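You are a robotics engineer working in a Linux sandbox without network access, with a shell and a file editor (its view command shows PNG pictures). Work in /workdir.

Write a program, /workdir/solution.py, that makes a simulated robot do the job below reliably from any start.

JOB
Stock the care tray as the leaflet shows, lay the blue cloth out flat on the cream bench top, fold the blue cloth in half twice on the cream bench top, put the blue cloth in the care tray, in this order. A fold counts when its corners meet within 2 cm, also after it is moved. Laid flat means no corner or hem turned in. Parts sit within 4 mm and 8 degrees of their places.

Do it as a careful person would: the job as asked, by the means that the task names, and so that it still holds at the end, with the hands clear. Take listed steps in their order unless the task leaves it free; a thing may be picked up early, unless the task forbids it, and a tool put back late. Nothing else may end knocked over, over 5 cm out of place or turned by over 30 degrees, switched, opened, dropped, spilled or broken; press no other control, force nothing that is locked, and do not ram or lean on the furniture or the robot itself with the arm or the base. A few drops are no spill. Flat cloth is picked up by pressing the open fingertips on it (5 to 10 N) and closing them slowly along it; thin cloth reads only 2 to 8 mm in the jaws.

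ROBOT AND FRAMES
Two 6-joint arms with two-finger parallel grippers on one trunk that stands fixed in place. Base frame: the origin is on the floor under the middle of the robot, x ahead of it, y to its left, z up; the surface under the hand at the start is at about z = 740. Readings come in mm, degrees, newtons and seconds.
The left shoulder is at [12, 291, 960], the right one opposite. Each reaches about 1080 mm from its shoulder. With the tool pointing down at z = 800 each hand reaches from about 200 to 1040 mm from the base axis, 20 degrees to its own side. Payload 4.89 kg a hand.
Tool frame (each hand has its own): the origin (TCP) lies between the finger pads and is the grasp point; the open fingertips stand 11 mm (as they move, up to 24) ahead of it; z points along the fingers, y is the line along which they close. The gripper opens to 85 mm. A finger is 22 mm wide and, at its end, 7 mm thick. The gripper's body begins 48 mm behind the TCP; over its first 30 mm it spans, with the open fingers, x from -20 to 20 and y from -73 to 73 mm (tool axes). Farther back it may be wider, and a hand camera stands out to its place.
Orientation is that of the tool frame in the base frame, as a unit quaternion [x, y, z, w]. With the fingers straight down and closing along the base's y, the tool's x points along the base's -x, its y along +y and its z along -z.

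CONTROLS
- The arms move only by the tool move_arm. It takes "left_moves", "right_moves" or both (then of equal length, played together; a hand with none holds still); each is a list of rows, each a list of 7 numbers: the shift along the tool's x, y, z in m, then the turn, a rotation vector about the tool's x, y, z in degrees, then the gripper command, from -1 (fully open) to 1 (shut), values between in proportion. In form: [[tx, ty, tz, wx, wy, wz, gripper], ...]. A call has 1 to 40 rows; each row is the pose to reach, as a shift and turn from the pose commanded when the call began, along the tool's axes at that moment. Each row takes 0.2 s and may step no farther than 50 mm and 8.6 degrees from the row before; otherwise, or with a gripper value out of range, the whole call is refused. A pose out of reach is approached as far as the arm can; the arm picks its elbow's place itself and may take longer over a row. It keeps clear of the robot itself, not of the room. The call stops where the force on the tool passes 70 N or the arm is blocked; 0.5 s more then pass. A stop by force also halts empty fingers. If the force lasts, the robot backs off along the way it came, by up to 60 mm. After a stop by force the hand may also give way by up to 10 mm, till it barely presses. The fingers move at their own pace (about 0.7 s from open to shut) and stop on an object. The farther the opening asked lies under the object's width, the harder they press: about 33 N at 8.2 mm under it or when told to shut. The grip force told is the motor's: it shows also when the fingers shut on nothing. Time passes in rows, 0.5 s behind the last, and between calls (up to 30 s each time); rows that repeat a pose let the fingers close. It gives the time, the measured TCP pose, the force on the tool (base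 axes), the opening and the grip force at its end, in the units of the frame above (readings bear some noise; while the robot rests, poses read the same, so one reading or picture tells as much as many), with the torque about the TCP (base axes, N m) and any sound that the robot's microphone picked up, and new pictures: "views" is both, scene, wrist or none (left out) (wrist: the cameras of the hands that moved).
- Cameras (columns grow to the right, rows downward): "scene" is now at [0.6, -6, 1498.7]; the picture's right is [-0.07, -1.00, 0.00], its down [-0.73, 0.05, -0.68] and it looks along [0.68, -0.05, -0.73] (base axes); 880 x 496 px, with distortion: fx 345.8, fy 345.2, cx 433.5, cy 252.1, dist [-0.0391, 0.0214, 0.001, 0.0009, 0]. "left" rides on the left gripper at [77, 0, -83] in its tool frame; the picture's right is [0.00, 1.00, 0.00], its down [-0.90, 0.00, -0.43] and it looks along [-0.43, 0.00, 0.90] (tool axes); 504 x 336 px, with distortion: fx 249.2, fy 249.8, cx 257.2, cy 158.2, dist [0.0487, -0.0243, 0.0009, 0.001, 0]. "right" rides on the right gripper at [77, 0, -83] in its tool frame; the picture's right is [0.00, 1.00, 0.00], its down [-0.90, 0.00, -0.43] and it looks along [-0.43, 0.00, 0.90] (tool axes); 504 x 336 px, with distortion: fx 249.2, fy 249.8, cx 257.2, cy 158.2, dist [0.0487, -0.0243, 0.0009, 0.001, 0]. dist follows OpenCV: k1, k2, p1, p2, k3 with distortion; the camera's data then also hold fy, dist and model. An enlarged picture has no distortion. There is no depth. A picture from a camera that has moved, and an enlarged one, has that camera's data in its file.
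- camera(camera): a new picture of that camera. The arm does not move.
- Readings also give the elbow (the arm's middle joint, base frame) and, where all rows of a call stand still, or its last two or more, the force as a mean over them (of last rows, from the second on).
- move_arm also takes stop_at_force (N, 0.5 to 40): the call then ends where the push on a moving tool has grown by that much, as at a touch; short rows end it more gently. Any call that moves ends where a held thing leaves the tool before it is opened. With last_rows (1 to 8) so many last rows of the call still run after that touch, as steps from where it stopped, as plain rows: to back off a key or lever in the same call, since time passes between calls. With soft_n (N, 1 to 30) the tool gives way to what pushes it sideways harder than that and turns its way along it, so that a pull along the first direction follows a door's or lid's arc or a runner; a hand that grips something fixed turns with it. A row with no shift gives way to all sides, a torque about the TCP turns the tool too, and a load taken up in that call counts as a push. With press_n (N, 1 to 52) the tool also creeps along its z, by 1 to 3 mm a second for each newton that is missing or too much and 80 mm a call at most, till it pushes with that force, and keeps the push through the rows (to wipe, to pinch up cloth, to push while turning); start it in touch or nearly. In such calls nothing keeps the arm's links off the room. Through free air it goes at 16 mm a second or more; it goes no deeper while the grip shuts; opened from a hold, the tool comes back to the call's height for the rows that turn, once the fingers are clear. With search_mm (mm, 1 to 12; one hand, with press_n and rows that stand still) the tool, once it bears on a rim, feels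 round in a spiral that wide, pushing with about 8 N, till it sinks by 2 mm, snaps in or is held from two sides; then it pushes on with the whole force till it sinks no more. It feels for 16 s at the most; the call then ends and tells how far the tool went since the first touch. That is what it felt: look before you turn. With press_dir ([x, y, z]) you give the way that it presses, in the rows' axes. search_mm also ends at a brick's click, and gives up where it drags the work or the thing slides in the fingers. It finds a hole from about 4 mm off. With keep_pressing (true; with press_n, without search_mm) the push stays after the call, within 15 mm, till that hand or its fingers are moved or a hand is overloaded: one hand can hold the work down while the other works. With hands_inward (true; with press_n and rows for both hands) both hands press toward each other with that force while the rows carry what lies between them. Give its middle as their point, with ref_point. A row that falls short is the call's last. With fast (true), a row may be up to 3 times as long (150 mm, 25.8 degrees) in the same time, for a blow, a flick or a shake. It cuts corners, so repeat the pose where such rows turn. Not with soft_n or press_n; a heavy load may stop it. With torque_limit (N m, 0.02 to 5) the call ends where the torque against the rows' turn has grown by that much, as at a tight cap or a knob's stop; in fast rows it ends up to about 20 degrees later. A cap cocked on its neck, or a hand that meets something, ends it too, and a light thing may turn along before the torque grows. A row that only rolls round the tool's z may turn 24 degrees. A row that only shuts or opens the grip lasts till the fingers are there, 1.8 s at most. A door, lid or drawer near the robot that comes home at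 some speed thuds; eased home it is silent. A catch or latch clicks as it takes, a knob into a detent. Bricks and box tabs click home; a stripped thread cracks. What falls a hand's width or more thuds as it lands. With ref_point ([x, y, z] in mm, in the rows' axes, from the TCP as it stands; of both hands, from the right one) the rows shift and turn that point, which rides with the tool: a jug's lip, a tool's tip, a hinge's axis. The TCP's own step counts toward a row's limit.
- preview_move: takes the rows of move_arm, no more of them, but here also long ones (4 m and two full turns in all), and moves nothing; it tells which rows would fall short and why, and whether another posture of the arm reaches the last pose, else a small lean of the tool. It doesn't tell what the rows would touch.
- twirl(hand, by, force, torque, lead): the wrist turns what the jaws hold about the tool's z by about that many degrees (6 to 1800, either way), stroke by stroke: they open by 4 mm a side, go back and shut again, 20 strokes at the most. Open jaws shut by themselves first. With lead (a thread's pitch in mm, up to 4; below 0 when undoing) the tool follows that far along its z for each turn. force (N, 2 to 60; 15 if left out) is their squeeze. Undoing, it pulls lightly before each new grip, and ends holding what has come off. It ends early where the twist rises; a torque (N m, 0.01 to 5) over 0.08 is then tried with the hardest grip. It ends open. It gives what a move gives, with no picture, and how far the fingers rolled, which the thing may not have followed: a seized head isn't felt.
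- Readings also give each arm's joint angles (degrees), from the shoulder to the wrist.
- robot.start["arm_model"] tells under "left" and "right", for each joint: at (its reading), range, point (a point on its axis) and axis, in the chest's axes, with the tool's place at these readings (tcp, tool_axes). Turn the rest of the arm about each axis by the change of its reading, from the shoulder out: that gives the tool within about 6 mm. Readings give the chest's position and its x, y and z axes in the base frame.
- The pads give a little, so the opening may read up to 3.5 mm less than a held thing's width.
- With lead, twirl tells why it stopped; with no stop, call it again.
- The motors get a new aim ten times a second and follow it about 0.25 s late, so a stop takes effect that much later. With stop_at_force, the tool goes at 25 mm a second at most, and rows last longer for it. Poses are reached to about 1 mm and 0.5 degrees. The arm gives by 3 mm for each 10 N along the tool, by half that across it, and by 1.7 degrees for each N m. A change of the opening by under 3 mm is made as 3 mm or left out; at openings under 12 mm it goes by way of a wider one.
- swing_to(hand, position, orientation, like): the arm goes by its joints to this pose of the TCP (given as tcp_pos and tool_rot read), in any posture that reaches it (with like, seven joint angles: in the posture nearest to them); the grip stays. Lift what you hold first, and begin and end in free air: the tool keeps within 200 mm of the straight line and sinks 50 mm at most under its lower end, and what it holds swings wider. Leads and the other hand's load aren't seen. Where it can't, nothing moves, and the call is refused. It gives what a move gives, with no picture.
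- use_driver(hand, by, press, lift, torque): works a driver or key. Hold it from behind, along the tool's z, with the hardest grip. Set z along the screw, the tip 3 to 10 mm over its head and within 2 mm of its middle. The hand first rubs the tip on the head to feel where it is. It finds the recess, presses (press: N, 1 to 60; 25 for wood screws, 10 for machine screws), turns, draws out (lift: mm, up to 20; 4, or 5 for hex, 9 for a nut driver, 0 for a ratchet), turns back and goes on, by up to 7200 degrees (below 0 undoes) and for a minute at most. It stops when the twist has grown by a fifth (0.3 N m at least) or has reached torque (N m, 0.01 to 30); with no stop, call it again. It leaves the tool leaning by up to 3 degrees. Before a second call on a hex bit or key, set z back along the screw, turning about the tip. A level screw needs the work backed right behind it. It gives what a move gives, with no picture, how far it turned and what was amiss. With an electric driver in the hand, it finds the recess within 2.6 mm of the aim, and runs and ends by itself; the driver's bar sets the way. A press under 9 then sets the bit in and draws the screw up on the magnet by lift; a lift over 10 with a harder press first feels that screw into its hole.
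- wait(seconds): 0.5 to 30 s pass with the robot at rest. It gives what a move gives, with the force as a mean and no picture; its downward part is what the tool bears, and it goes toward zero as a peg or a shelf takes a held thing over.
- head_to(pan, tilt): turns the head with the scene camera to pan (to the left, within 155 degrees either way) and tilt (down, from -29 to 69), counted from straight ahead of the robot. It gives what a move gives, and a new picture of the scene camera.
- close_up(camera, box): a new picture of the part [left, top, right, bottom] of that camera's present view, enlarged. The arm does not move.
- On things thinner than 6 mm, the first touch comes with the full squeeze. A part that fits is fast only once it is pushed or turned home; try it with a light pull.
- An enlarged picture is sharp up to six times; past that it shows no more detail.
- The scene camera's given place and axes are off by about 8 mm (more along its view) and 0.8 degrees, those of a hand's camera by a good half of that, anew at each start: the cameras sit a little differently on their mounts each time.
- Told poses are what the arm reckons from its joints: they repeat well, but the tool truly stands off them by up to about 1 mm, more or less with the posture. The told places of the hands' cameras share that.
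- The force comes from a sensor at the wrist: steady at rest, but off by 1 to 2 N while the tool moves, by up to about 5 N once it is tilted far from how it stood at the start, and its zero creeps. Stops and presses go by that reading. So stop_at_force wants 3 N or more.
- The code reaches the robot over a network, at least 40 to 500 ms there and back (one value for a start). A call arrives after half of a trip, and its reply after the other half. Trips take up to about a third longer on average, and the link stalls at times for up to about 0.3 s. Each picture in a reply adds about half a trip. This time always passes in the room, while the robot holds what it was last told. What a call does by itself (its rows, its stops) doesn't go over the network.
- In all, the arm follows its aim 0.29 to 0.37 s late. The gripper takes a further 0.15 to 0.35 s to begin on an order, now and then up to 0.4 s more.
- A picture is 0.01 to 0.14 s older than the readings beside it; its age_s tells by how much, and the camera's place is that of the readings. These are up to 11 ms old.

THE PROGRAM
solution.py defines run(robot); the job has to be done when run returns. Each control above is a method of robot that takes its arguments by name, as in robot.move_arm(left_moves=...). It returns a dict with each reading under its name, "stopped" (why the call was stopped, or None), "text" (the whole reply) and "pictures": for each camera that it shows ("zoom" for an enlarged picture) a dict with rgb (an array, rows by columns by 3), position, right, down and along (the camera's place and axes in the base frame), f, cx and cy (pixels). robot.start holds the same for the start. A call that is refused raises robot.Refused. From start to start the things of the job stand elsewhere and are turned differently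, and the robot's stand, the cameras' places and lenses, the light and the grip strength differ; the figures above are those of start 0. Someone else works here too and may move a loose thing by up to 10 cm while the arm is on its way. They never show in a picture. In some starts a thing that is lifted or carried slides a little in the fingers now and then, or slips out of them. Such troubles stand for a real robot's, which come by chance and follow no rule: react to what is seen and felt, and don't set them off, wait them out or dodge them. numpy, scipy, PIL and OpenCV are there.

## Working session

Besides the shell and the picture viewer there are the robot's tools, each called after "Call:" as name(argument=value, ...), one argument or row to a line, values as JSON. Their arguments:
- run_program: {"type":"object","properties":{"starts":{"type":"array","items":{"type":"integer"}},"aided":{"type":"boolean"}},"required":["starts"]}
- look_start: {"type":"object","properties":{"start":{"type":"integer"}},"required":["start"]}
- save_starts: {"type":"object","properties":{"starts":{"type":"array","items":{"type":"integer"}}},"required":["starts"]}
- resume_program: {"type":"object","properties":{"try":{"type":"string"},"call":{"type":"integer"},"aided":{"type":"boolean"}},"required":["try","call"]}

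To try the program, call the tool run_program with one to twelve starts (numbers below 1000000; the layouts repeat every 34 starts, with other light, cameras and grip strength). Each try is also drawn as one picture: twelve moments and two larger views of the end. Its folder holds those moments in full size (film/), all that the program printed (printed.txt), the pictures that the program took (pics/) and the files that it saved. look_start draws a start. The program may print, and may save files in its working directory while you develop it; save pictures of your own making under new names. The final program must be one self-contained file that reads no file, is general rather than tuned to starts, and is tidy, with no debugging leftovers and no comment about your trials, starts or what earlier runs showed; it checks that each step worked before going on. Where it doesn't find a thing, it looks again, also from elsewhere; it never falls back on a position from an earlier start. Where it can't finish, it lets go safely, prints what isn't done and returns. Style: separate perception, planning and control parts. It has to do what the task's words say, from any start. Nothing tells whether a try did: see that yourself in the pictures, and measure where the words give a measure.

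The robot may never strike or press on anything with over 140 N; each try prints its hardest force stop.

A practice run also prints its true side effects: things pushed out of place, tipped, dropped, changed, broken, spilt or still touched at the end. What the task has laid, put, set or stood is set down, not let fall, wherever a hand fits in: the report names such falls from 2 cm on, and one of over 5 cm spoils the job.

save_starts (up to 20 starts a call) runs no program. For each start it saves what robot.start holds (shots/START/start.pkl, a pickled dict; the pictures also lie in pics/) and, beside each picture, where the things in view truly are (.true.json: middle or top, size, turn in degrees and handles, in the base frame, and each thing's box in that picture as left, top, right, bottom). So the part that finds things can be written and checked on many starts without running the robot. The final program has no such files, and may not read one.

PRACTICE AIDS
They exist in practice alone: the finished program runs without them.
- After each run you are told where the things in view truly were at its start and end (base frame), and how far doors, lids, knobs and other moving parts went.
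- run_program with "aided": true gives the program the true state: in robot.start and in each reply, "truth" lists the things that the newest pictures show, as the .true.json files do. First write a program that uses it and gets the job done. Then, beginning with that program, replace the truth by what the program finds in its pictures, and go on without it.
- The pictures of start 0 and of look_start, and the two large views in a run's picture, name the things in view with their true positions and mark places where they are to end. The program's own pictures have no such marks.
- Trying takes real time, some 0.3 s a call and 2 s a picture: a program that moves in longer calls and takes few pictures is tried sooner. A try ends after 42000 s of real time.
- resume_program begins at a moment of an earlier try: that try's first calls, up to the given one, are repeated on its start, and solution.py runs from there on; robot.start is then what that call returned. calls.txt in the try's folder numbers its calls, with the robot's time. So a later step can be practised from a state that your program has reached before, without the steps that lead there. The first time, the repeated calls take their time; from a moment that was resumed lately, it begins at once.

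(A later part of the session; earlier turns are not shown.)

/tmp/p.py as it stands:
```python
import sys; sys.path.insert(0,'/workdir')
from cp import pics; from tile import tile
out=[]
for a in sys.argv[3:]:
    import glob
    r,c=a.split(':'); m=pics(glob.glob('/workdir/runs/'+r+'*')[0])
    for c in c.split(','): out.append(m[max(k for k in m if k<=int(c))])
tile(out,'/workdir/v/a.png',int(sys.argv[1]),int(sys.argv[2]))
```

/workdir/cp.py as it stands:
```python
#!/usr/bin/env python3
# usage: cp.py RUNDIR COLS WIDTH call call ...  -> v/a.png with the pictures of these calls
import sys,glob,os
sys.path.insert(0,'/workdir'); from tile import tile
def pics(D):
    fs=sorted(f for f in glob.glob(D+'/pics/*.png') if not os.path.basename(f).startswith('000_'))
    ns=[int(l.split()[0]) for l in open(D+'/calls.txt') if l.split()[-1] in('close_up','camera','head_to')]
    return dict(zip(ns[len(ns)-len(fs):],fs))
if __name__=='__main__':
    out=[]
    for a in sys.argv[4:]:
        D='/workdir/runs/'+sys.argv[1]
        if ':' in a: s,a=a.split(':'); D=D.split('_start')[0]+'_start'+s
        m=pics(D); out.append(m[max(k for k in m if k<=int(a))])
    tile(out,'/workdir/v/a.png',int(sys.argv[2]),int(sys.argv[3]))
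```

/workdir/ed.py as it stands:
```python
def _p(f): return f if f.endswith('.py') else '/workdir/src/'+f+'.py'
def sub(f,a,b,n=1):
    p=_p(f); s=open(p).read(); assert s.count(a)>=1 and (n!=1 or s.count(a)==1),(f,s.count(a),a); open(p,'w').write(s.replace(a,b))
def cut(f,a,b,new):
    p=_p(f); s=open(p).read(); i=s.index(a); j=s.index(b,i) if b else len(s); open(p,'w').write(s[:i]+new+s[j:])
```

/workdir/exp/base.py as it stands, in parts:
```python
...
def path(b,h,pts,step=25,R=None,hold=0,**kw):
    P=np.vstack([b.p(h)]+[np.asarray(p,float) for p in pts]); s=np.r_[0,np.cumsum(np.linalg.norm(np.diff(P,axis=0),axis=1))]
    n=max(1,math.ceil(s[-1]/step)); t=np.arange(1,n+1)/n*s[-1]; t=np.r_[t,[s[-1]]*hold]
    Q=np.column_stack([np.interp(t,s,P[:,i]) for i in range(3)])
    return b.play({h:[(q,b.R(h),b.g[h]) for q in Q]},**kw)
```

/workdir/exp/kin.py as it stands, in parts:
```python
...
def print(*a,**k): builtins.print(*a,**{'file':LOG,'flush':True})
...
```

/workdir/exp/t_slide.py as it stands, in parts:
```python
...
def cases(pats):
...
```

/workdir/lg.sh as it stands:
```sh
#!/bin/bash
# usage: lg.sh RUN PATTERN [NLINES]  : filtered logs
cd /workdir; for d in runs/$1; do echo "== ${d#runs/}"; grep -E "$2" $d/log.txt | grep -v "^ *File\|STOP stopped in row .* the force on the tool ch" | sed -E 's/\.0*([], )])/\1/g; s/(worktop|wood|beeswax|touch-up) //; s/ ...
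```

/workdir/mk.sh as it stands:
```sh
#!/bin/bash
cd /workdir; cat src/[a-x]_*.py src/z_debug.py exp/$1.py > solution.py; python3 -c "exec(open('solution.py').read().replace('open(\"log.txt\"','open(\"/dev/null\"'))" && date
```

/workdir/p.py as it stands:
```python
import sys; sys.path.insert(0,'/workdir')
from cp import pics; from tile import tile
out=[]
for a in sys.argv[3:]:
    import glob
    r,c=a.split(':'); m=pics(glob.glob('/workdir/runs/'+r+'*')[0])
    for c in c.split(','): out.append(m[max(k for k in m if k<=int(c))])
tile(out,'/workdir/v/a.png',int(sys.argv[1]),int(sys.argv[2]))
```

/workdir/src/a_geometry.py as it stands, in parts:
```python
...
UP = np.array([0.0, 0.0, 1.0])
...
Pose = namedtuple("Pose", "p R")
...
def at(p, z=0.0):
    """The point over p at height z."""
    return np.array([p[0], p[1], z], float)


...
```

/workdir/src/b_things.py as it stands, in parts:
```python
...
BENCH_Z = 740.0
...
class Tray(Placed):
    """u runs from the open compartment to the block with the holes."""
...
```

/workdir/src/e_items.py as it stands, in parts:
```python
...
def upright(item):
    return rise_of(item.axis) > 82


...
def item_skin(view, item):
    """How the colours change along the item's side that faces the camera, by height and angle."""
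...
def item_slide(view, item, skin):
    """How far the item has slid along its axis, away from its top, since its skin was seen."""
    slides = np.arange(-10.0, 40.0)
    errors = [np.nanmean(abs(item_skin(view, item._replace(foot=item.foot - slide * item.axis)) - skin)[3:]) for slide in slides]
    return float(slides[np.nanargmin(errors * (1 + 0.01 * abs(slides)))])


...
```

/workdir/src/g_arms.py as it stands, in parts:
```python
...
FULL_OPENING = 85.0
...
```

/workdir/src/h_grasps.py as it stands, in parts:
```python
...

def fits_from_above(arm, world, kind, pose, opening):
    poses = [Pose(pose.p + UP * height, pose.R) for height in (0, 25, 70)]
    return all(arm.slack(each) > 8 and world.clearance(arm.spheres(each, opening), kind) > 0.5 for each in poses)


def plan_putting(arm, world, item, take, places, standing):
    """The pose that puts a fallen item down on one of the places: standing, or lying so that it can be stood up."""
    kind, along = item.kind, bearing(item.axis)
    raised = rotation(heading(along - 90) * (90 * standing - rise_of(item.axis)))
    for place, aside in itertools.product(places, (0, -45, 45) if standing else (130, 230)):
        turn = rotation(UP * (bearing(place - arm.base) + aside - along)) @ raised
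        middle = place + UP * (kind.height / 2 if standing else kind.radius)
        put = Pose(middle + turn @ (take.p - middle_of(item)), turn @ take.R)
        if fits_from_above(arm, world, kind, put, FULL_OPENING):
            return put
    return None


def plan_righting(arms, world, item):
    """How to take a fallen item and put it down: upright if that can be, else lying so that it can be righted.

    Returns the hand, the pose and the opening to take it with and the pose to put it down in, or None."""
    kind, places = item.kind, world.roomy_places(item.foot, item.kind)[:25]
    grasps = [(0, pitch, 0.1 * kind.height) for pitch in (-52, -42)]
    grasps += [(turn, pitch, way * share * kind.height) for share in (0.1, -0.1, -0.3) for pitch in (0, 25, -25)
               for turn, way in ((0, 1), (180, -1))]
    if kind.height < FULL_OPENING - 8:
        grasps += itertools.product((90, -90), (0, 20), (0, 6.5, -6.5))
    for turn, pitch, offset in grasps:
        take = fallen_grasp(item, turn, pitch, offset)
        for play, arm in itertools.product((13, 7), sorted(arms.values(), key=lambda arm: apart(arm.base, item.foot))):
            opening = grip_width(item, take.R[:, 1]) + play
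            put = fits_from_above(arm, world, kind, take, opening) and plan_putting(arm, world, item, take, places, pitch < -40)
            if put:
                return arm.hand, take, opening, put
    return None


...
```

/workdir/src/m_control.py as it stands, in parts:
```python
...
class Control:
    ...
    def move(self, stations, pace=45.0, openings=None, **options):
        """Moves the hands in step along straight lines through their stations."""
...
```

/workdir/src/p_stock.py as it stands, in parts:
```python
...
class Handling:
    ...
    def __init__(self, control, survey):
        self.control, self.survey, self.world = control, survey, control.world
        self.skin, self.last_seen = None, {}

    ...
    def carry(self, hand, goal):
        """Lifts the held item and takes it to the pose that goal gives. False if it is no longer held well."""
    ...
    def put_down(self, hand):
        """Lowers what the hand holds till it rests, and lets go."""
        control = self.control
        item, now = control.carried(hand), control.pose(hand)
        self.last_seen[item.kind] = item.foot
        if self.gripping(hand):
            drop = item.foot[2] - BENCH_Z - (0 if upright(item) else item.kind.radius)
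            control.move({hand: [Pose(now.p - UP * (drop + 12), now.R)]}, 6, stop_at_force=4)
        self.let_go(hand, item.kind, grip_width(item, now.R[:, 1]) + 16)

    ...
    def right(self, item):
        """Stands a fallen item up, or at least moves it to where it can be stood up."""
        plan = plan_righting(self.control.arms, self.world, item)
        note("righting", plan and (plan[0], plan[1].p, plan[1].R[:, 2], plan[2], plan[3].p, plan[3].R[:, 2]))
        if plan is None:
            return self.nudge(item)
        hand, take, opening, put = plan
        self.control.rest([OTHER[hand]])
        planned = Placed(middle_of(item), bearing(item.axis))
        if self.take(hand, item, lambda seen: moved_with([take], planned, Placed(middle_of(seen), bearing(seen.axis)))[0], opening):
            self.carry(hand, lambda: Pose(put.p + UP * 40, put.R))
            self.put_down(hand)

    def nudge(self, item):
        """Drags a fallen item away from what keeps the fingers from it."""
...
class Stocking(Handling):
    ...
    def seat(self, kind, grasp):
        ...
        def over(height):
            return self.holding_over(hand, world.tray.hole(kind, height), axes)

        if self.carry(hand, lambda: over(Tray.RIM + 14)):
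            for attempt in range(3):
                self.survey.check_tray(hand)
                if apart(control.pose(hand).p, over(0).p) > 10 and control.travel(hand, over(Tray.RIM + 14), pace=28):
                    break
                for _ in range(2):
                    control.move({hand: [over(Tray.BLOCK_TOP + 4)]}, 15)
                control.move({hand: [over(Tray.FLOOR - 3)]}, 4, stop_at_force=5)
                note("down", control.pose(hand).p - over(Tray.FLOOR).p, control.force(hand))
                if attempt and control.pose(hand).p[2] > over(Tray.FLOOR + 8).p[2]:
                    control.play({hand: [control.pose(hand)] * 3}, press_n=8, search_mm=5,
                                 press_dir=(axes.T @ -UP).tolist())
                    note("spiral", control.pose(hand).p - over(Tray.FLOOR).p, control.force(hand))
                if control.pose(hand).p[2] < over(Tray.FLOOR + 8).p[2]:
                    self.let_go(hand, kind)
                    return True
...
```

Call:
run_program(
  starts=[10,11,12,16,28,25],
  aided=true,
)

```text
start 10: the program ran to its end; ended at 612 s after 483 calls; force stops 0; side effects: none; picture: runs/068_start10/film.png
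truly, at the start (base frame, mm): care tray middle [647.0, -115.0, 760.0], turned -86.0 degrees; worktop oil bottle middle [798.0, -370.0, 793.0], turned -179.0 degrees; wood soap bottle middle [849.0, -128.0, 789.0], turned 134.0 degrees; beeswax jar middle [635.0, -391.0, 766.0], turned -161.0 degrees; touch-up stick middle [869.0, -188.0, 775.0], turned -147.0 degrees; touch-up pen middle [809.0, -35.0, 776.0], turned -96.0 degrees; blue cloth middle [681.0, 215.0, 757.0], its own corners [[636.0, 325.0, 741.0], [649.0, 232.0, 746.0], [786.0, 138.0, 741.0], [610.0, 160.0, 741.0]], 25% lying open; cream bench top top [880.0, 50.0, 740.0], turned -90.0 degrees; care tray top [644.0, -70.0, 746.0], turned -86.0 degrees
truly, at the end (base frame, mm): care tray middle [647.0, -115.0, 760.0], turned -86.0 degrees; worktop oil bottle middle [732.0, -214.0, 799.0], turned -86.0 degrees; wood soap bottle middle [680.0, -218.0, 795.0], turned -80.0 degrees; beeswax jar middle [623.0, -223.0, 772.0], turned -84.0 degrees; touch-up stick middle [566.0, -201.0, 781.0], turned 75.0 degrees; touch-up pen middle [570.0, -251.0, 782.0], turned -18.0 degrees; blue cloth middle [681.0, 215.0, 757.0], its own corners [[636.0, 325.0, 741.0], [649.0, 232.0, 746.0], [786.0, 138.0, 741.0], [610.0, 160.0, 741.0]], 25% lying open; cream bench top top [880.0, 50.0, 740.0], turned -90.0 degrees; care tray top [644.0, -70.0, 746.0], turned -86.0 degrees
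Done: the tray is stocked, and the cloth lies folded in it.

start 11: the program ran to its end; ended at 819 s after 488 calls; force stops 0; side effects: none; picture: runs/068_start11/film.png
truly, at the start (base frame, mm): care tray middle [659.0, -94.0, 760.0], turned -96.0 degrees; worktop oil bottle middle [834.0, -221.0, 793.0], turned -55.0 degrees; wood soap bottle middle [807.0, -334.0, 789.0], turned -137.0 degrees; beeswax jar middle [538.0, -399.0, 766.0], turned 176.0 degrees; touch-up stick middle [729.0, -362.0, 775.0], turned -84.0 degrees; touch-up pen middle [827.0, -47.0, 776.0], turned -66.0 degrees; blue cloth middle [629.0, 257.0, 757.0], its own corners [[615.0, 381.0, 741.0], [617.0, 282.0, 741.0], [711.0, 143.0, 741.0], [670.0, 287.0, 743.0]], 24% lying open; cream bench top top [880.0, 100.0, 740.0], turned -90.0 degrees; care tray top [663.0, -48.0, 746.0], turned -96.0 degrees
truly, at the end (base frame, mm): care tray middle [659.0, -94.0, 760.0], turned -96.0 degrees; worktop oil bottle middle [726.0, -205.0, 799.0], turned -99.0 degrees; wood soap bottle middle [674.0, -201.0, 795.0], turned -97.0 degrees; beeswax jar middle [617.0, -195.0, 772.0], turned -96.0 degrees; touch-up stick middle [564.0, -164.0, 781.0], turned -101.0 degrees; touch-up pen middle [559.0, -216.0, 782.0], turned -30.0 degrees; blue cloth middle [629.0, 257.0, 757.0], its own corners [[615.0, 381.0, 741.0], [617.0, 282.0, 741.0], [711.0, 143.0, 741.0], [670.0, 287.0, 743.0]], 24% lying open; cream bench top top [880.0, 100.0, 740.0], turned -90.0 degrees; care tray top [663.0, -48.0, 746.0], turned -96.0 degrees
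Done: the tray is stocked, and the cloth lies folded in it.

start 12: the program ran to its end; ended at 940 s after 606 calls; force stops 0; side effects: none; picture: runs/068_start12/film.png
truly, at the start (base frame, mm): care tray middle [716.0, -210.0, 760.0], turned -100.0 degrees; worktop oil bottle middle [566.0, -492.0, 793.0], turned 49.0 degrees; wood soap bottle middle [714.0, -458.0, 789.0], turned -42.0 degrees; beeswax jar middle [818.0, -490.0, 766.0], turned 66.0 degrees; touch-up stick middle [884.0, -255.0, 775.0], turned 49.0 degrees; touch-up pen middle [889.0, -192.0, 776.0], turned -90.0 degrees; blue cloth middle [691.0, 133.0, 760.0], its own corners [[640.0, 230.0, 745.0], [685.0, 139.0, 741.0], [811.0, 82.0, 741.0], [640.0, 160.0, 781.0]], 19% lying open; cream bench top top [930.0, -50.0, 740.0], turned -90.0 degrees; care tray top [724.0, -165.0, 746.0], turned -100.0 degrees
truly, at the end (base frame, mm): care tray middle [716.0, -210.0, 760.0], turned -100.0 degrees; worktop oil bottle middle [774.0, -327.0, 799.0], turned -100.0 degrees; wood soap bottle middle [723.0, -318.0, 795.0], turned -101.0 degrees; beeswax jar middle [667.0, -309.0, 772.0], turned -99.0 degrees; touch-up stick middle [617.0, -273.0, 781.0], turned 116.0 degrees; touch-up pen middle [608.0, -324.0, 782.0], turned -156.0 degrees; blue cloth middle [691.0, 133.0, 760.0], its own corners [[640.0, 230.0, 745.0], [685.0, 139.0, 741.0], [811.0, 82.0, 741.0], [640.0, 160.0, 781.0]], 19% lying open; cream bench top top [930.0, -50.0, 740.0], turned -90.0 degrees; care tray top [724.0, -165.0, 746.0], turned -100.0 degrees
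Done: the tray is stocked, and the cloth lies folded in it.

start 16: the program ran to its end; ended at 618 s after 459 calls; force stops 0; side effects: none; picture: runs/068_start16/film.png
truly, at the start (base frame, mm): care tray middle [685.0, -122.0, 760.0], turned -93.0 degrees; worktop oil bottle middle [910.0, -194.0, 793.0], turned 123.0 degrees; wood soap bottle middle [608.0, -414.0, 789.0], turned -29.0 degrees; beeswax jar middle [851.0, -406.0, 766.0], turned 21.0 degrees; touch-up stick middle [952.0, -28.0, 775.0], turned -70.0 degrees; touch-up pen middle [884.0, -6.0, 776.0], turned -95.0 degrees; blue cloth middle [736.0, 265.0, 758.0], its own corners [[757.0, 384.0, 743.0], [738.0, 289.0, 741.0], [772.0, 124.0, 741.0], [650.0, 302.0, 741.0]], 29% lying open; cream bench top top [930.0, 50.0, 740.0], turned -90.0 degrees; care tray top [688.0, -76.0, 746.0], turned -93.0 degrees
truly, at the end (base frame, mm): care tray middle [685.0, -122.0, 760.0], turned -93.0 degrees; worktop oil bottle middle [758.0, -232.0, 799.0], turned -96.0 degrees; wood soap bottle middle [706.0, -228.0, 795.0], turned -92.0 degrees; beeswax jar middle [647.0, -135.0, 770.0], turned -94.0 degrees; touch-up stick middle [952.0, -28.0, 775.0], turned -70.0 degrees; touch-up pen middle [884.0, -6.0, 776.0], turned -95.0 degrees; blue cloth middle [736.0, 265.0, 758.0], its own corners [[757.0, 384.0, 743.0], [738.0, 289.0, 741.0], [772.0, 124.0, 741.0], [650.0, 302.0, 741.0]], 29% lying open; cream bench top top [930.0, 50.0, 740.0], turned -90.0 degrees; care tray top [688.0, -77.0, 746.0], turned -93.0 degrees
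Stopped: the beeswax jar is not in its hole. Not done: put the beeswax jar in its hole; put the touch-up stick in its hole; put the touch-up pen in its hole; lay the cloth out flat; fold it in half; fold it in half again; put it in the tray.

start 28: the program ran to its end; ended at 545 s after 444 calls; force stops 0; side effects: none; picture: runs/068_start28/film.png
truly, at the start (base frame, mm): care tray middle [705.0, -130.0, 760.0], turned -98.0 degrees; worktop oil bottle middle [932.0, -103.0, 793.0], turned -146.0 degrees; wood soap bottle middle [662.0, -366.0, 789.0], turned 14.0 degrees; beeswax jar middle [900.0, -301.0, 766.0], turned -61.0 degrees; touch-up stick middle [748.0, -340.0, 775.0], turned -153.0 degrees; touch-up pen middle [968.0, -14.0, 776.0], turned -108.0 degrees; blue cloth middle [724.0, 268.0, 756.0], its own corners [[712.0, 379.0, 741.0], [693.0, 291.0, 741.0], [819.0, 159.0, 741.0], [637.0, 283.0, 741.0]], 30% lying open; cream bench top top [930.0, 50.0, 740.0], turned -90.0 degrees; care tray top [711.0, -84.0, 746.0], turned -98.0 degrees
truly, at the end (base frame, mm): care tray middle [705.0, -130.0, 760.0], turned -98.0 degrees; worktop oil bottle middle [767.0, -246.0, 799.0], turned -99.0 degrees; wood soap bottle middle [715.0, -237.0, 795.0], turned -97.0 degrees; beeswax jar middle [660.0, -230.0, 772.0], turned -98.0 degrees; touch-up stick middle [606.0, -195.0, 781.0], turned 121.0 degrees; touch-up pen middle [601.0, -247.0, 782.0], turned 123.0 degrees; blue cloth middle [724.0, 268.0, 756.0], its own corners [[712.0, 379.0, 741.0], [693.0, 291.0, 741.0], [819.0, 159.0, 741.0], [637.0, 283.0, 741.0]], 30% lying open; cream bench top top [930.0, 50.0, 740.0], turned -90.0 degrees; care tray top [711.0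, -84.0, 746.0], turned -98.0 degrees
Done: the tray is stocked, and the cloth lies folded in it.

start 25: the program ran to its end; ended at 965 s after 667 calls; force stops 0; side effects: none; picture: runs/068_start25/film.png
truly, at the start (base frame, mm): care tray middle [720.0, -110.0, 760.0], turned -96.0 degrees; worktop oil bottle middle [812.0, -433.0, 793.0], turned 65.0 degrees; wood soap bottle middle [628.0, -344.0, 789.0], turned -40.0 degrees; beeswax jar middle [700.0, -380.0, 766.0], turned 13.0 degrees; touch-up stick middle [955.0, -417.0, 775.0], turned -41.0 degrees; touch-up pen middle [875.0, -9.0, 776.0], turned -100.0 degrees; blue cloth middle [812.0, 202.0, 759.0], its own corners [[804.0, 322.0, 743.0], [825.0, 218.0, 741.0], [907.0, 103.0, 741.0], [772.0, 250.0, 758.0]], 21% lying open; cream bench top top [930.0, 50.0, 740.0], turned -90.0 degrees; care tray top [725.0, -64.0, 746.0], turned -96.0 degrees
truly, at the end (base frame, mm): care tray middle [720.0, -110.0, 760.0], turned -96.0 degrees; worktop oil bottle middle [788.0, -222.0, 799.0], turned -96.0 degrees; wood soap bottle middle [736.0, -216.0, 795.0], turned -92.0 degrees; beeswax jar middle [678.0, -210.0, 772.0], turned -96.0 degrees; touch-up stick middle [625.0, -179.0, 781.0], turned 100.0 degrees; touch-up pen middle [621.0, -231.0, 782.0], turned -116.0 degrees; blue cloth middle [812.0, 202.0, 759.0], its own corners [[804.0, 322.0, 743.0], [825.0, 218.0, 741.0], [907.0, 103.0, 741.0], [772.0, 250.0, 758.0]], 21% lying open; cream bench top top [930.0, 50.0, 740.0], turned -90.0 degrees; care tray top [725.0, -64.0, 746.0], turned -96.0 degrees
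Done: the tray is stocked, and the cloth lies folded in it.
```

```bash
cd /workdir && cat > f.sh <<'E'
#!/bin/bash
# f.sh RUNDIR FROM N [EXCLUDE]
cat /workdir/runs/$1/log.txt | sed -E 's/\.0*([], )])/\1/g; s/(worktop|wood|beeswax|touch-up) //; s/^ +//' | grep -v "as much as was asked" | awk "/$2/{f=1} f" | grep -vE "${4:-zzzz}" | head -$3 | cut -c1-${W:-150}
E
chmod +x f.sh; ./f.sh 068_start16 "DROP jar" 24; for s in 10 11 12 25 28; do echo $s $(grep -oE "DROP|righting None|righting|nudge \(|relay|seated|LOST|NOWAY|SHORT| held| grip" runs/068_start$s/log.txt | sed 's/righting None/-/; s/righting/R/; s/ grip/g/; s/nudge (/N/' ); done
```

```text
275 #222 DROP jar nearwall ([14.2,-37.4,30] 90)
280 #226 search jar 0.60 ([620.6,-135.7,770] [1,0,0])
280 #226 search jar 0.14 ([578.6,-190.7,794] [0.9,0.5,0])
287 #235 examine 3 0.32 0.55 ([683.9,-133.9,771.9] 6.35 90) ([36.9,1.1,1.9] 90)
287 #235 examine 3 0.50 0.76 ([647.2,-135.1,770.5] -3.26 -0.40) ([0.2,-0.1,0.5] 90)
287 #235 examine 3 0.58 0.62 ([639.7,-142,784.7] 13.9 -28.3) ([-7.3,-7,14.7] 90)
287 #235 righting (right [659,-135.8,777.6] [-0.7,0,-0.7] 61 [614,-384.1,777.7] [0.7,0,-0.7])
298 #238 measure jar 0.81 ([621.1,-132.5,770.7] [1,-0.1,-0]) [0,0.7,0.5]
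307 #244 search jar 0.66 ([616.3,-133.6,770] [1,0,0])
307 #244 search jar 0.17 ([691.3,-72.6,770] [-0,-1,0])
314 #253 examine 3 0.38 0.52 ([663,-130.2,772] 127 90) ([16,4.8,2] 90)
314 #253 examine 3 0.55 0.77 ([647.3,-134.9,770.4] -3.97 -0.29) ([0.3,0.1,0.4] 90)
314 #253 examine 3 0.59 0.80 ([646.9,-135.1,771.2] -3.63 -0.41) ([-0.1,-0.1,1.2] 90)
314 #253 righting (right [659,-135.7,777.6] [-0.7,0,-0.7] 61 [614.1,-383.6,777.7] [0.7,0,-0.7])
326 #256 measure jar 0.82 ([621.3,-133.7,770.6] [1,-0,-0]) [0.3,0.2,0.5]
333 #262 search jar 0.57 ([616.3,-133.1,770] [1,0,0])
333 #262 search jar 0.16 ([571.7,-181.8,794] [1,0.3,0])
340 #271 examine 3 0.35 0.53 ([657.6,-130.4,772] 30.1 90) ([10.6,4.6,2] 90)
340 #271 examine 3 0.53 0.72 ([647.1,-134.7,770.5] -4.32 -0.25) ([0.1,0.3,0.5] 90)
340 #271 examine 3 0.58 0.80 ([646.7,-135.2,771.1] -3.23 0.76) ([-0.3,-0.2,1.1] 90)
340 #271 righting (right [658.8,-135.6,777.7] [-0.7,0.1,-0.7] 61 [613.9,-383.2,777.7] [0.7,0,-0.7])
350 #274 measure jar 0.82 ([621.1,-132.5,770.7] [1,-0.1,-0]) [0.1,0.7,0.6]
359 #280 search jar 0.57 ([619.7,-136.3,770] [1,0,0])
359 #280 search jar 0.16 ([571.5,-181.5,794] [1,0.3,0])
10 g DROP R g g g DROP R g g g DROP R g g g DROP R g g g DROP g
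11 g DROP R g g g DROP g g DROP R g g g DROP g seated g DROP g
12 g DROP g g DROP - N R g R g R g g g DROP R g g g DROP R g g seated R g R g g DROP R g g
25 g NOWAY NOWAY g g DROP R g R g R g g g held LOST g held g DROP R g g g DROP R g held LOST R g g
28 g DROP g g DROP R g g g DROP R g held g held seated g DROP R g g g NOWAY NOWAY g
```

```bash
cd /workdir && grep -E "#2(39|4[0-3]) " runs/068_start16/log.txt | cut -c1-120; for s in 11 12 28; do grep -B2 -A7 seated runs/068_start$s/log.txt | sed -E 's/\.0*([], )])/\1/g; s/(worktop|wood|beeswax|touch-up) //; s/^ +//' | cut -c1-110|grep -v search; echo; done; grep -h -B1 -A1 NOWAY runs/068_start2[58]/log.txt | cut -c1-110;  grep -h -E " held" runs/068_start2[58]/log.txt | cut -c1-90; python3 p.py 3 500 068_start16:237,238,229
```

```text
  301 #240    STOP stopped in row 2 (right hand): the force on the tool changed by as much as was asked; the commanded p
723 #422    STOP stopped in row 8 (right hand): the force on the tool changed by as much as was asked; the com
723 #422 down [0.1,0.2,0.6] [0.9,0.3,1.1]
726 #426 seated 0.74 [0.8,0.1,0.5] [-0,-0,1]
730 #429 measure pen 0.93 ([826.7,-47,740.1] [0,0,1]) [-0.2,0.1,0.1]
730 #429 label None 204.0
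734 #432 measure pen 0.94 ([826.5,-47.1,740.1] [0,0,1]) [-0.5,-0.1,0.1]
742 #436 grip 14.1 35.5
754 #447 DROP pen onwall ([-82.6,92.5,42] 0)

694 #444    STOP stopped in row 8 (right hand): the force on the tool changed by as much as was asked; the com
694 #444 down [0.5,0.3,-0.2] [-1.1,-1.3,-0.8]
697 #448 seated 0.72 [1,-0.6,1.2] [0,0,1]
701 #451 measure pen 0 None None
705 #454 measure pen 0 None None
705 #454 label None 108.0
719 #465 examine 3 0.66 0.79 ([973.2,-125.2,747.3] -71.9 -0.07) ([0.2,-0.2,0.3] 90)

350 #288 tray 0.33 [0,-0.3,0] 261.8 ([0.5,-0.4,-20] -98)
355 #291 down [-0,-0.2,-3] [-0.3,-0.4,-1.1]
358 #295 seated 0.68 [-1.6,1.5,-3.1] [0,-0,1]
364 #298 measure stick 0.96 ([749.4,-340.2,740] [0,0,1]) [1.4,-0.2,-0]
364 #298 label None 117.0
366 #301 measure stick 0.99 ([749.1,-340.3,740] [-0,0,1]) [1.1,-0.3,-0]
373 #305 grip 20.8 32.1
382 #316 DROP stick blockedge ([-50.7,-64.5,17] 90)

  344 #219 grip 38.6 24.2
  346 #224    NOWAY right [812.2,-432.8,858.4] [649.7,-6.2,858.6]
  346 #226    NOWAY right [812.2,-432.8,858.4] [649.7,-6.2,858.6]
  350 #227    STOP stopped in row 11 (right hand): the force on the tool changed by as much as was asked; the 
--
  487 #395 grip 13.7 22.4
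  489 #400    NOWAY right [967.7,-14.5,861.7] [822.5,-89.2,861.8]
  489 #402    NOWAY right [967.7,-14.5,861.7] [822.5,-89.2,861.8]
  493 #403    STOP stopped in row 11 (right hand): the force on the tool changed by as much as was asked; the 
  637 #424    STOP stopped in row 4 (right hand): the held thing left the tool; the comman
  678 #455  held 4.00 true ([-0.,-0.1,3.4] 1 -96.0)
  875 #599    STOP stopped in row 19 (right hand): the held thing left the tool; the comma
  301 #248  held 35.0 true ([0.1,0.3,0.7] 0 153.0)
  350 #286  held 4.00 true ([-0.1,0.3,0.1] 0 -98.0)
```

View /workdir/v/a.png

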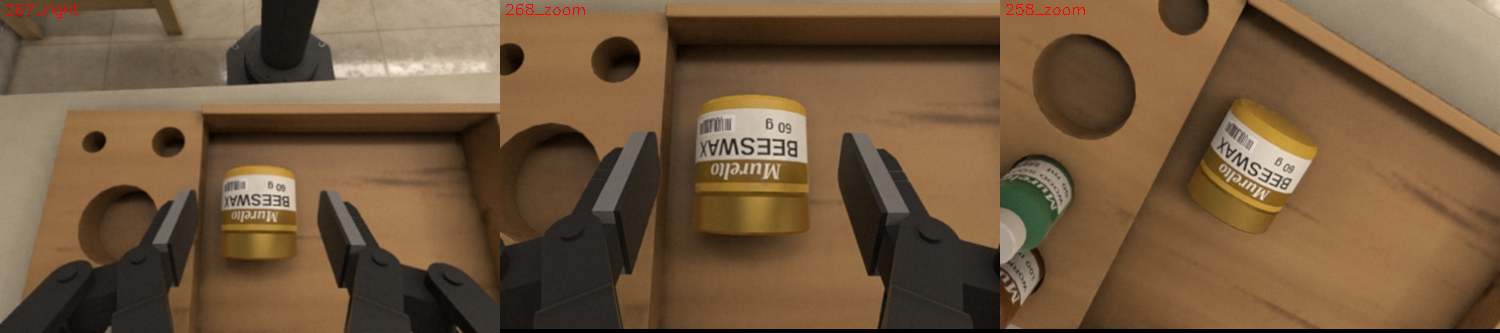

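```bash
cd /workdir && python3 - <<'E'
from ed import *
sub('h_grasps','def fits_from_above(arm, world, kind, pose, opening):','def fits_from_above(arm, world, kind, pose, opening, margin=0.5):')
sub('h_grasps','kind) > 0.5 for each in poses)','kind) > margin for each in poses)')
sub('h_grasps','def plan_righting(arms, world, item):','def plan_righting(arms, world, item, margin=0.5):')
sub('h_grasps','''            put = fits_from_above(arm, world, kind, take, opening) and plan_putting(arm, world, item, take, places, pitch < -40)
''','''            put = (fits_from_above(arm, world, kind, take, opening, margin)
                   and plan_putting(arm, world, item, take, places, pitch < -40))
''')
sub('h_grasps','if fits_from_above(arm, world, kind, put, FULL_OPENING):','if fits_from_above(arm, world, kind, put, FULL_OPENING, 4):')
sub('p_stock','self.skin, self.last_seen = None, {}','self.skin, self.last_seen, self.misses = None, {}, 0')
sub('p_stock','''plan = plan_righting(self.control.arms, self.world, item)''','''plan = plan_righting(self.control.arms, self.world, item, 0.5 + 2.5 * self.misses)''')
sub('p_stock','''        if plan is None:
            return self.nudge(item)
''','''        self.misses = self.misses + 1 if plan else 0
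        if plan is None:
            return self.nudge(item)
''')
sub('p_stock','''            self.carry(hand, lambda: Pose(put.p + UP * 40, put.R))
''','''            self.misses = 0
            self.carry(hand, lambda: Pose(put.p + UP * 40, put.R))
''')
sub('p_stock','''            drop = item.foot[2] - BENCH_Z - (0 if upright(item) else item.kind.radius)
            control.move({hand: [Pose(now.p - UP * (drop + 12), now.R)]}, 6, stop_at_force=4)
''','''            control.move({hand: [Pose(at(now.p, BENCH_Z + 10), now.R)]}, 6, stop_at_force=4)
''')
sub('p_stock','over(Tray.FLOOR - 3)]}, 4,','over(Tray.FLOOR - 8)]}, 4,')
sub('e_items','slides = np.arange(-10.0, 40.0)','slides = np.arange(-6.0, min(item.kind.height - item.kind.hold + 18, 40))')
E
./mk.sh w1; cat > /tmp/t.py <<'E'
import sys; sys.path.insert(0,'/workdir/exp')
from t_slide import *
o=[]
for run,c,v0,it0,v1,it1,t,tray in cases(['runs/056_*','runs/059_*','runs/06[68]_*']):
    S=item_skin(v0,it0); s=item_slide(v1,it1,S)
    e=lambda s: np.nanmean(abs(item_skin(v1, it1._replace(foot=it1.foot - s * it1.axis)) - S)[3:])
    if abs(s)>2 or abs(t)>2: o.append('%s %s %d/%.0f r%.2f'%(run[-2:],it0.kind.name[-3:],s,t,e(s)/e(0)))
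print(o)
E
python3 /tmp/t.py; ./f.sh 068_start12 "DROP" 60 "search|examine|label|measure|tray|down|grip" | cut -c1-130 | head -16; python3 p.py 4 400 $(for c in $(grep -E " search " runs/068_start12/log.txt | awk '{print substr($2,2)}' | uniq | head -12); do echo 068_start12:$c; done)
```

```text
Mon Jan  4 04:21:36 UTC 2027
['17 tle 4/4 r0.47', '19 jar 6/6 r0.55', '21 tle 5/5 r0.67', '21 tle 3/3 r0.34', '17 tle 4/4 r0.39', '19 jar 4/4 r0.47', '28 jar 3/0 r0.88', '25 jar 4/3 r0.38', '28 jar 17/0 r0.78']
103 #73 DROP oil bottle nearwall ([-102.9,-70.8,59] 0)
192 #134 DROP soap bottle onwall ([-11.9,188,16] 90)
206 #147 righting None
206 #147 nudge (right 0 [906.6,-231.8,796.1] [33.8,-9,0])
222 #149 nudge at [-0.1,0.3,1.9] [-0.3,0.1,-0.6]
226 #150 nudge end [-0.2,-0.1,-1] [-2.3,0.2,5.2]
239 #162 righting (right [944.8,-241.8,770.6] [0,-0,-1] 45 [881.3,-369.9,770.6] [0,0,-1])
288 #187 righting (right [879.6,-369.1,770.4] [-0,0,-1] 45 [912.8,-405.1,770.6] [0,0,-1])
337 #212 righting (right [905.5,-397.2,764.4] [0.5,-0.6,-0.6] 45 [942.1,-450.2,809.8] [0.6,-0,-0.8])
472 #293 DROP jar blockedge ([-4.4,-5.6,30] 90)
484 #306 righting (right [713.2,-194.5,774.9] [-0.1,-0.8,-0.6] 61 [702.9,-480.7,777.1] [0.6,-0.1,-0.8])
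596 #381 DROP stick onwall ([-46.1,57.3,17] 90)
610 #394 righting (right [753.9,-170.4,771.1] [0.8,-0.1,-0.6] 34 [901.7,-272.7,800.7] [0.5,-0.4,-0.8])
697 #448 seated 0.72 [1,-0.6,1.2] [0,0,1]
719 #465 righting (right [968.7,-126.7,760.3] [0.3,0.1,-0.9] 85 [907.9,-238.8,760] [0.3,-0.2,-0.9])
760 #490 righting (right [898.9,-267.9,765.3] [0.4,0.7,-0.6] 27 [912.1,-409.4,806.6] [0.6,0,-0.8])
```

View /workdir/v/a.png

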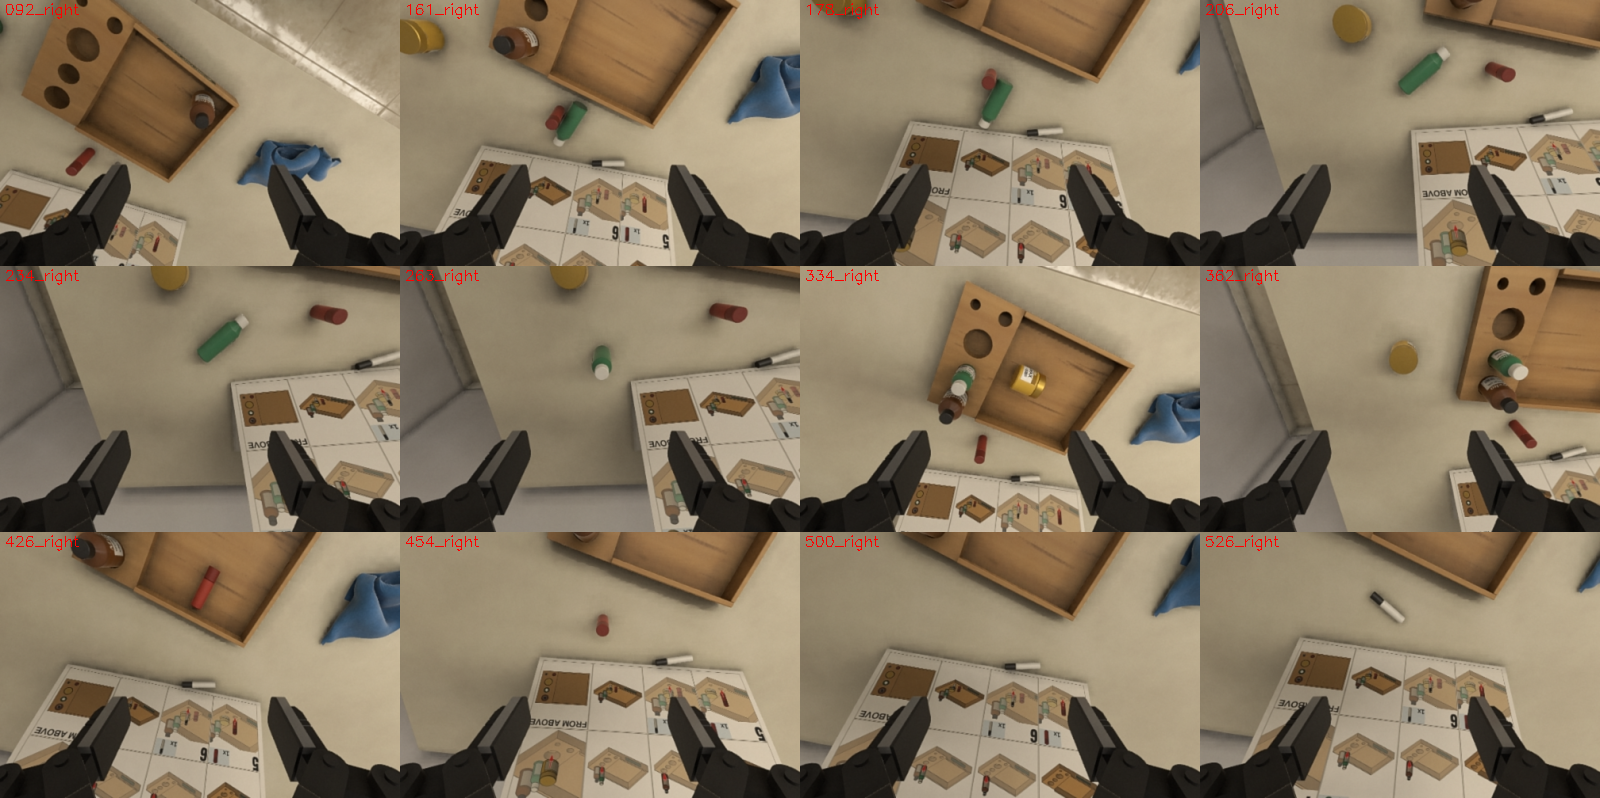

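```bash
cd /workdir && python3 - <<'E'
from ed import *
sub('e_items','np.nanargmin(errors * (1 + 0.01 * abs(slides)))','np.nanargmin(errors * np.where(slides, 1.3 + 0.01 * abs(slides), 1))')
E
W=125 ./lg.sh '059_*' 'GAP (fold|stow)' | sed 's/ sil.*//' ; cat src/f_cloth.py
```

```text
== 059_start12
605 #345 GAP fold ((4 [-4,-0,1]) (12 [-11,2,4]))
699 #392 GAP fold 8 [3,0,1,2] [[2,5,1],[-2,6,2],[-3,-1,4]]
804 #440 GAP stow 16 [3,0,1,2] [[14,-5,1],[16,-3,1],[10,-1,6]]
== 059_start15
455 #325 GAP fold ((7 [-5,5,0]) (11 [-7,4,7]))
541 #372 GAP fold 15 [2,0,3,1] [[-4,1,3],[-4,-5,3],[-14,4,5]]
632 #417 GAP stow 13 [2,3,0,1] [[7,-2,3],[6,1,5],[3,-10,7]]
== 059_start16
666 #431 GAP fold ((17 [-7,-3,15]) (6 [1,-3,5]))
751 #475 GAP fold 15 [0,3,2,1] [[-3,1,4],[-3,-0,5],[-9,3,11]]
846 #523 GAP stow 14 [0,3,2,1] [[8,-0,3],[9,-0,4],[9,6,9]]
== 059_start17
784 #437 GAP fold ((5 [2,-1,4]) (18 [-10,1,15]))
881 #481 GAP fold 11 [3,2,1,0] [[0,0,1],[-0,5,3],[-6,-2,9]]
980 #526 GAP stow 13 [3,2,1,0] [[1,-0,1],[3,1,2],[0,8,10]]
== 059_start19
564 #339 GAP fold ((5 [1,5,0]) (6 [-6,-2,0]))
661 #386 GAP fold 10 [0,1,2,3] [[-4,-0,1],[2,7,6],[-0,1,6]]
761 #431 GAP stow 12 [0,1,2,3] [[2,2,1],[10,-5,5],[6,0,5]]
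== 059_start20
516 #340 GAP fold ((7 [0,-7,0]) (5 [0,-2,5]))
609 #390 GAP fold 13 [1,2,0,3] [[6,-2,0],[5,0,2],[-6,-3,5]]
708 #435 GAP stow 13 [1,2,0,3] [[-1,-6,0],[3,-7,1],[-1,5,4]]
== 059_start24
600 #347 GAP fold ((5 [4,3,2]) (16 [-10,6,11]))
694 #391 GAP fold 8 [2,3,1,0] [[-8,1,0],[-6,3,1],[-3,-1,4]]
798 #436 GAP stow 9 [2,3,1,0] [[0,5,0],[4,8,1],[2,3,5]]
== 059_start25
1295 #807 GAP fold ((10 [2,-5,8]) (16 [-3,1,16]))
1385 #851 GAP fold 23 [2,1,0,3] [[-3,-3,5],[-1,-2,7],[-10,-2,21]]
1479 #896 GAP stow 19 [2,1,0,3] [[2,3,6],[2,1,8],[4,10,16]]
== 059_start26
699 #408 GAP fold ((11 [-4,-8,6]) (2 [1,-1,2]))
790 #452 GAP fold 15 [2,1,0,3] [[-8,3,3],[4,-1,6],[-6,1,14]]
886 #497 GAP stow 17 [2,1,0,3] [[3,7,4],[3,-4,6],[6,7,14]]
== 059_start27
== 059_start28
486 #350 GAP fold ((4 [-1,-4,1]) (4 [-3,2,2]))
573 #394 GAP fold 14 [0,3,2,1] [[-3,1,1],[-0,1,6],[-10,-2,9]]
668 #439 GAP stow 14 [0,3,2,1] [[9,-4,0],[10,-8,5],[9,1,10]]
== 059_start29
566 #363 GAP fold ((12 [-8,-9,2]) (12 [-9,-7,2]))
650 #407 GAP fold 12 [2,1,3,0] [[-8,-1,2],[-10,6,2],[-0,3,4]]
740 #452 GAP stow 14 [2,0,3,1] [[6,-3,1],[5,9,1],[-4,7,2]]


def blueness(view, reference, points):
    """About 1 where the view shows the cloth's colour at the points, about 0 elsewhere, NaN out of sight."""
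    shade = shades(view.colours(points), reference)
    return np.minimum((shade[..., 2] - shade[..., 1]) / 0.76, shade[..., 2] / 0.3)


def largest_part(mask):
    labels, count = ndimage.label(mask)
    return labels == 1 + np.argmax(np.bincount(labels.ravel())[1:]) if count else mask


def spot_cloth(view, reference, bench):
    """Points of the bench top that the cloth covers in a view from afar."""
    corners = [bench.point(u, v) for u in (-20, BENCH_DEPTH) for v in (-BENCH_WIDTH / 2, BENCH_WIDTH / 2)]
    plan = Plan(np.min(corners, 0), np.max(corners, 0), BENCH_Z + 10, 5.0)
    blue = (np.nan_to_num(blueness(view, reference, plan.points)) > 0.55) & (bench.inset(plan.points) > 0)
    points = plan.points[largest_part(ndimage.binary_opening(blue))]
    return points if len(points) > 150 else None


# A corner that lacks this much of its tip is turned in.
SMALLEST_EAR = 8.0
# A place to pinch, with the bearing from there into the cloth.
Pinch = namedtuple("Pinch", "point inward")
# A point of the outline: its index there, its angle, and how much it is like a corner that lies flat (0 to 1).
Tip = namedtuple("Tip", "point inward index angle squareness")


class Outline:
    """The cloth as seen from above: points 1 mm apart, running anticlockwise."""

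    def __init__(self, plan, blue):
        mask = ndimage.binary_fill_holes(largest_part(ndimage.binary_opening(np.nan_to_num(blue) > 0.5)))
        self.area = float(mask.sum()) * plan.step ** 2
        self.whole = self.area > 4000 and not (ndimage.binary_dilation(mask, iterations=5) & np.isnan(blue)).any()
        if self.area > 500:
            self.centre = plan.points[mask].mean(0)
            border = max(cv2.findContours(mask.astype(np.uint8), cv2.RETR_EXTERNAL, cv2.CHAIN_APPROX_NONE)[0], key=len)
            points = plan.place(ndimage.gaussian_filter1d(border[:, 0, ::-1].astype(float), 1.0, axis=0, mode="wrap"))
            if np.cross(points - self.centre, np.roll(points, -1, 0) - self.centre)[:, 2].sum() < 0:
                points = points[::-1]
            runs = np.cumsum(np.linalg.norm(points - np.roll(points, 1, 0), axis=1))
            self.points = np.column_stack([np.interp(np.arange(runs[-1]), runs, each, period=runs[-1]) for each in points.T])
            self.tips = self._tips()

    def run(self, first, count):
        return self.points[(first + np.arange(min(count, 0), max(count, 0))) % len(self.points)]

    def _tips(self):
        ahead, behind = (np.roll(self.points, shift, 0) - self.points for shift in (-25, 25))
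        angles = np.degrees(np.arctan2(np.cross(ahead, behind)[:, 2], (ahead * behind).sum(1))) % 360
        tips = []
        for index in np.flatnonzero((angles == ndimage.minimum_filter1d(angles, 41, mode="wrap")) & (angles < 148)):
            point = self.points[index]
            legs = [self.run(index + 8 * way, 70 * way) for way in (1, -1)]
            lines = [fit_line(leg) for leg in legs]
            ways = [way * np.sign(way @ (middle - point)) for middle, way in lines]
            angle = (bearing(ways[1]) - bearing(ways[0])) % 360
            bent = max(abs(np.cross(np.vstack([leg, point]) - middle, way)[:, 2]).max()
                       for leg, (middle, way) in zip(legs, lines))
            squareness = math.exp(-0.5 * ((angle - 90) / 12) ** 2 - 0.5 * (bent / 5) ** 2)
            tips.append(Tip(point, bearing(ahead[index]) + angles[index] / 2, int(index), float(angles[index]), squareness))
        return tips

    def edge(self, index):
        """Any point of the outline, as a tip."""
        points = self.run(index - 15, 31)
        return Tip(points[15], bearing(points[-1] - points[0]) + 90, index % len(self.points), 180.0, 0.0)

    def bulge(self, first, last):
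        """How far the outline strays from the straight line, on its way from one tip to another."""
        points = self.run(first.index, (last.index - first.index) % len(self.points))
        return float(abs(np.cross(points - first.point, unit(last.point - first.point))[:, 2]).max())

    def quadrangle(self):
        """The corners of the four lines that fit the outline, anticlockwise, and the outline's distances from them."""
        box = cv2.boxPoints(cv2.minAreaRect(self.points[:, :2].astype(np.float32)))
        corners = sorted((at(corner, self.centre[2]) for corner in box), key=lambda corner: bearing(corner - self.centre))
        for _ in range(3):
            sides = np.array([side_distance(self.points, corners[i], corners[(i + 1) % 4]) for i in range(4)])
            lines = []
            for i in range(4):
                own = self.points[sides.argmin(0) == i]
                lines.append(fit_line(own, 3.0) if len(own) > 10 else (corners[i], unit(corners[(i + 1) % 4] - corners[i])))
            corners = [meeting(lines[i - 1], lines[i]) for i in range(4)]
        return np.array(corners), np.min([side_distance(self.points, corners[i - 1], corners[i]) for i in range(4)], 0)

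    def nearest(self, point):
        return self.points[np.argmin(np.linalg.norm(self.points - point, axis=1))]

    def corners(self):
        """Its four corners, anticlockwise, on the bench top; of a corner that is turned in, the middle of the crease."""
        corners = []
        for corner in self.quadrangle()[0]:
            outermost, nearest = self.points[np.argmax(self.points @ unit(corner - self.centre))], self.nearest(corner)
            corners.append(at(nearest if apart(nearest, corner) > 7 and (corner - outermost) @ (corner - self.centre) > 0
                              else outermost, BENCH_Z))
        return np.array(corners)

    def whole_corner(self, corner):
        """Where the hems beside a corner meet."""
        index = int(np.argmin(np.linalg.norm(self.points - corner, axis=1)))
        for skipped in (24, 45):
            hems = [fit_line(self.run(index + skipped * way, 40 * way)) for way in (1, -1)]
            if abs(hems[0][1] @ hems[1][1]) < 0.45:
                break
        return at(meeting(*hems), BENCH_Z)

    def bluntness(self, corner):
        """How much is missing of the tip at a corner."""
        tip = self.whole_corner(corner)
        return apart(self.nearest(tip), tip) * np.sign((tip - corner) @ at(corner - self.centre))

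    def is_open(self):
        """Whether it shows four corners, so that smoothing can do the rest."""
        corners = self.corners()
        return (self.area > 0.82 * CLOTH_SIDE ** 2 and min(side_lengths(corners)) > 0.8 * CLOTH_SIDE
                and max(map(self.bluntness, corners)) < 50)

    def is_flat(self, leeway=0.0):
        """Whether it is the whole square, with no corner or hem turned in."""
        corners = self.corners()
        return (self.area > (CLOTH_SIDE - 1.5 - leeway) ** 2 and min(side_lengths(corners)) > CLOTH_SIDE - 5 - 2 * leeway
                and abs(apart(*corners[::2]) - apart(*corners[1::2])) < 14 + 6 * leeway and max(map(self.bluntness, corners)) < SMALLEST_EAR)

    def is_oblong(self, width, length):
        """Whether it has the shape of the cloth folded to this size with its corners together."""
        sides = np.array(side_lengths(self.quadrangle()[0]))
        excess = min((np.roll(sides, first) - (width, length) * 2 for first in (0, 1)), key=norm)
        return -16 < excess.min() and excess.max() < 17 and 0.93 < self.area / (width * length) < 1.14

    def agrees(self, views, references):
        """Whether the views show the cloth just inside this outline and none just outside it."""
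        points = self.points[::5]
        outward = np.cross(np.roll(points, -2, 0) - np.roll(points, 2, 0), UP)
        outward *= 9 / np.linalg.norm(outward, axis=1, keepdims=True)
        wrong, seen = 0, 0
        for view, reference in zip(views, references):
            shown = view.shows(points - outward) & view.shows(points + outward)
            bare = likeness(shades(view.colours(points - outward), reference), "bench") > 0.1
            wrong += (shown & (bare | (blueness(view, reference, points + outward) > 0.7))).sum()
            seen += shown.sum()
        note("agrees", wrong, seen)
        return wrong <= 0.3 * seen


def corners_from(outline, side):
    """The outline's corners, beginning with those of the side that faces a bearing."""
    corners = outline.corners()
    facings = [bearing(last - first) - 90 for first, last in zip(corners, np.roll(corners, -1, 0))]
    return np.roll(corners, -np.argmin(abs(wrap(np.array(facings) - side))), 0)


def side_lengths(corners):
    return [apart(first, last) for first, last in zip(corners, np.roll(corners, -1, 0))]


def fit_line(points, tolerance=None):
    """A point of the best line and its direction; with a tolerance, points farther off count less."""
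    weights = np.ones(len(points))
    for _ in range(4 if tolerance else 1):
        middle = weights @ points / weights.sum()
        way = np.linalg.svd((points - middle) * np.sqrt(weights)[:, None], full_matrices=False)[2][0]
        weights = 1 / (1 + (np.cross(points - middle, way)[:, 2] / (tolerance or 1)) ** 2) ** 2
    return middle, way


def meeting(first, second):
    return first[0] + first[1] * cross(second[0] - first[0], second[1])[2] / (cross(first[1], second[1])[2] or 1e-6)


def side_distance(points, first, last):
    share = np.clip((points - first) @ (last - first) / max(norm(last - first) ** 2, 1e-6), 0, 1)
    return np.linalg.norm(points - first - share[:, None] * (last - first), axis=1)


def see_cloth(views, references, near, bench, z=BENCH_Z + 2):
    """The cloth's outline from views that may each show a part of it; the first view that shows a place counts."""
    plan = Plan.around(near, 380, z, 1.0)
    blue = np.full(plan.points.shape[:2], np.nan)
    for view, reference in zip(views, references):
        seen = blueness(view, reference, plan.points)
        seen[~(view.shows(plan.points))] = np.nan
        blue = np.where(np.isnan(blue), seen, blue)
    blue[bench.inset(plan.points) < -40] = 0
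    return Outline(plan, blue)


def corner_drift(view, reference, corner, outward):
    """How far a corner of the cloth, which points toward a bearing, has moved. Nothing if it is not in plain sight."""
    plan = Plan.around(corner, 28, BENCH_Z + 2, 0.5)
    points = plan.points[largest_part(ndimage.binary_opening(np.nan_to_num(blueness(view, reference, plan.points)) > 0.5, iterations=3))]
    if len(points) > 200:
        tip = points[np.argmax(points @ heading(outward))]
        if apart(tip, corner) < 22 and view.shows(ring(tip, 5, 8)[0]).all():
            return at(tip - corner)
    return np.zeros(3)
```

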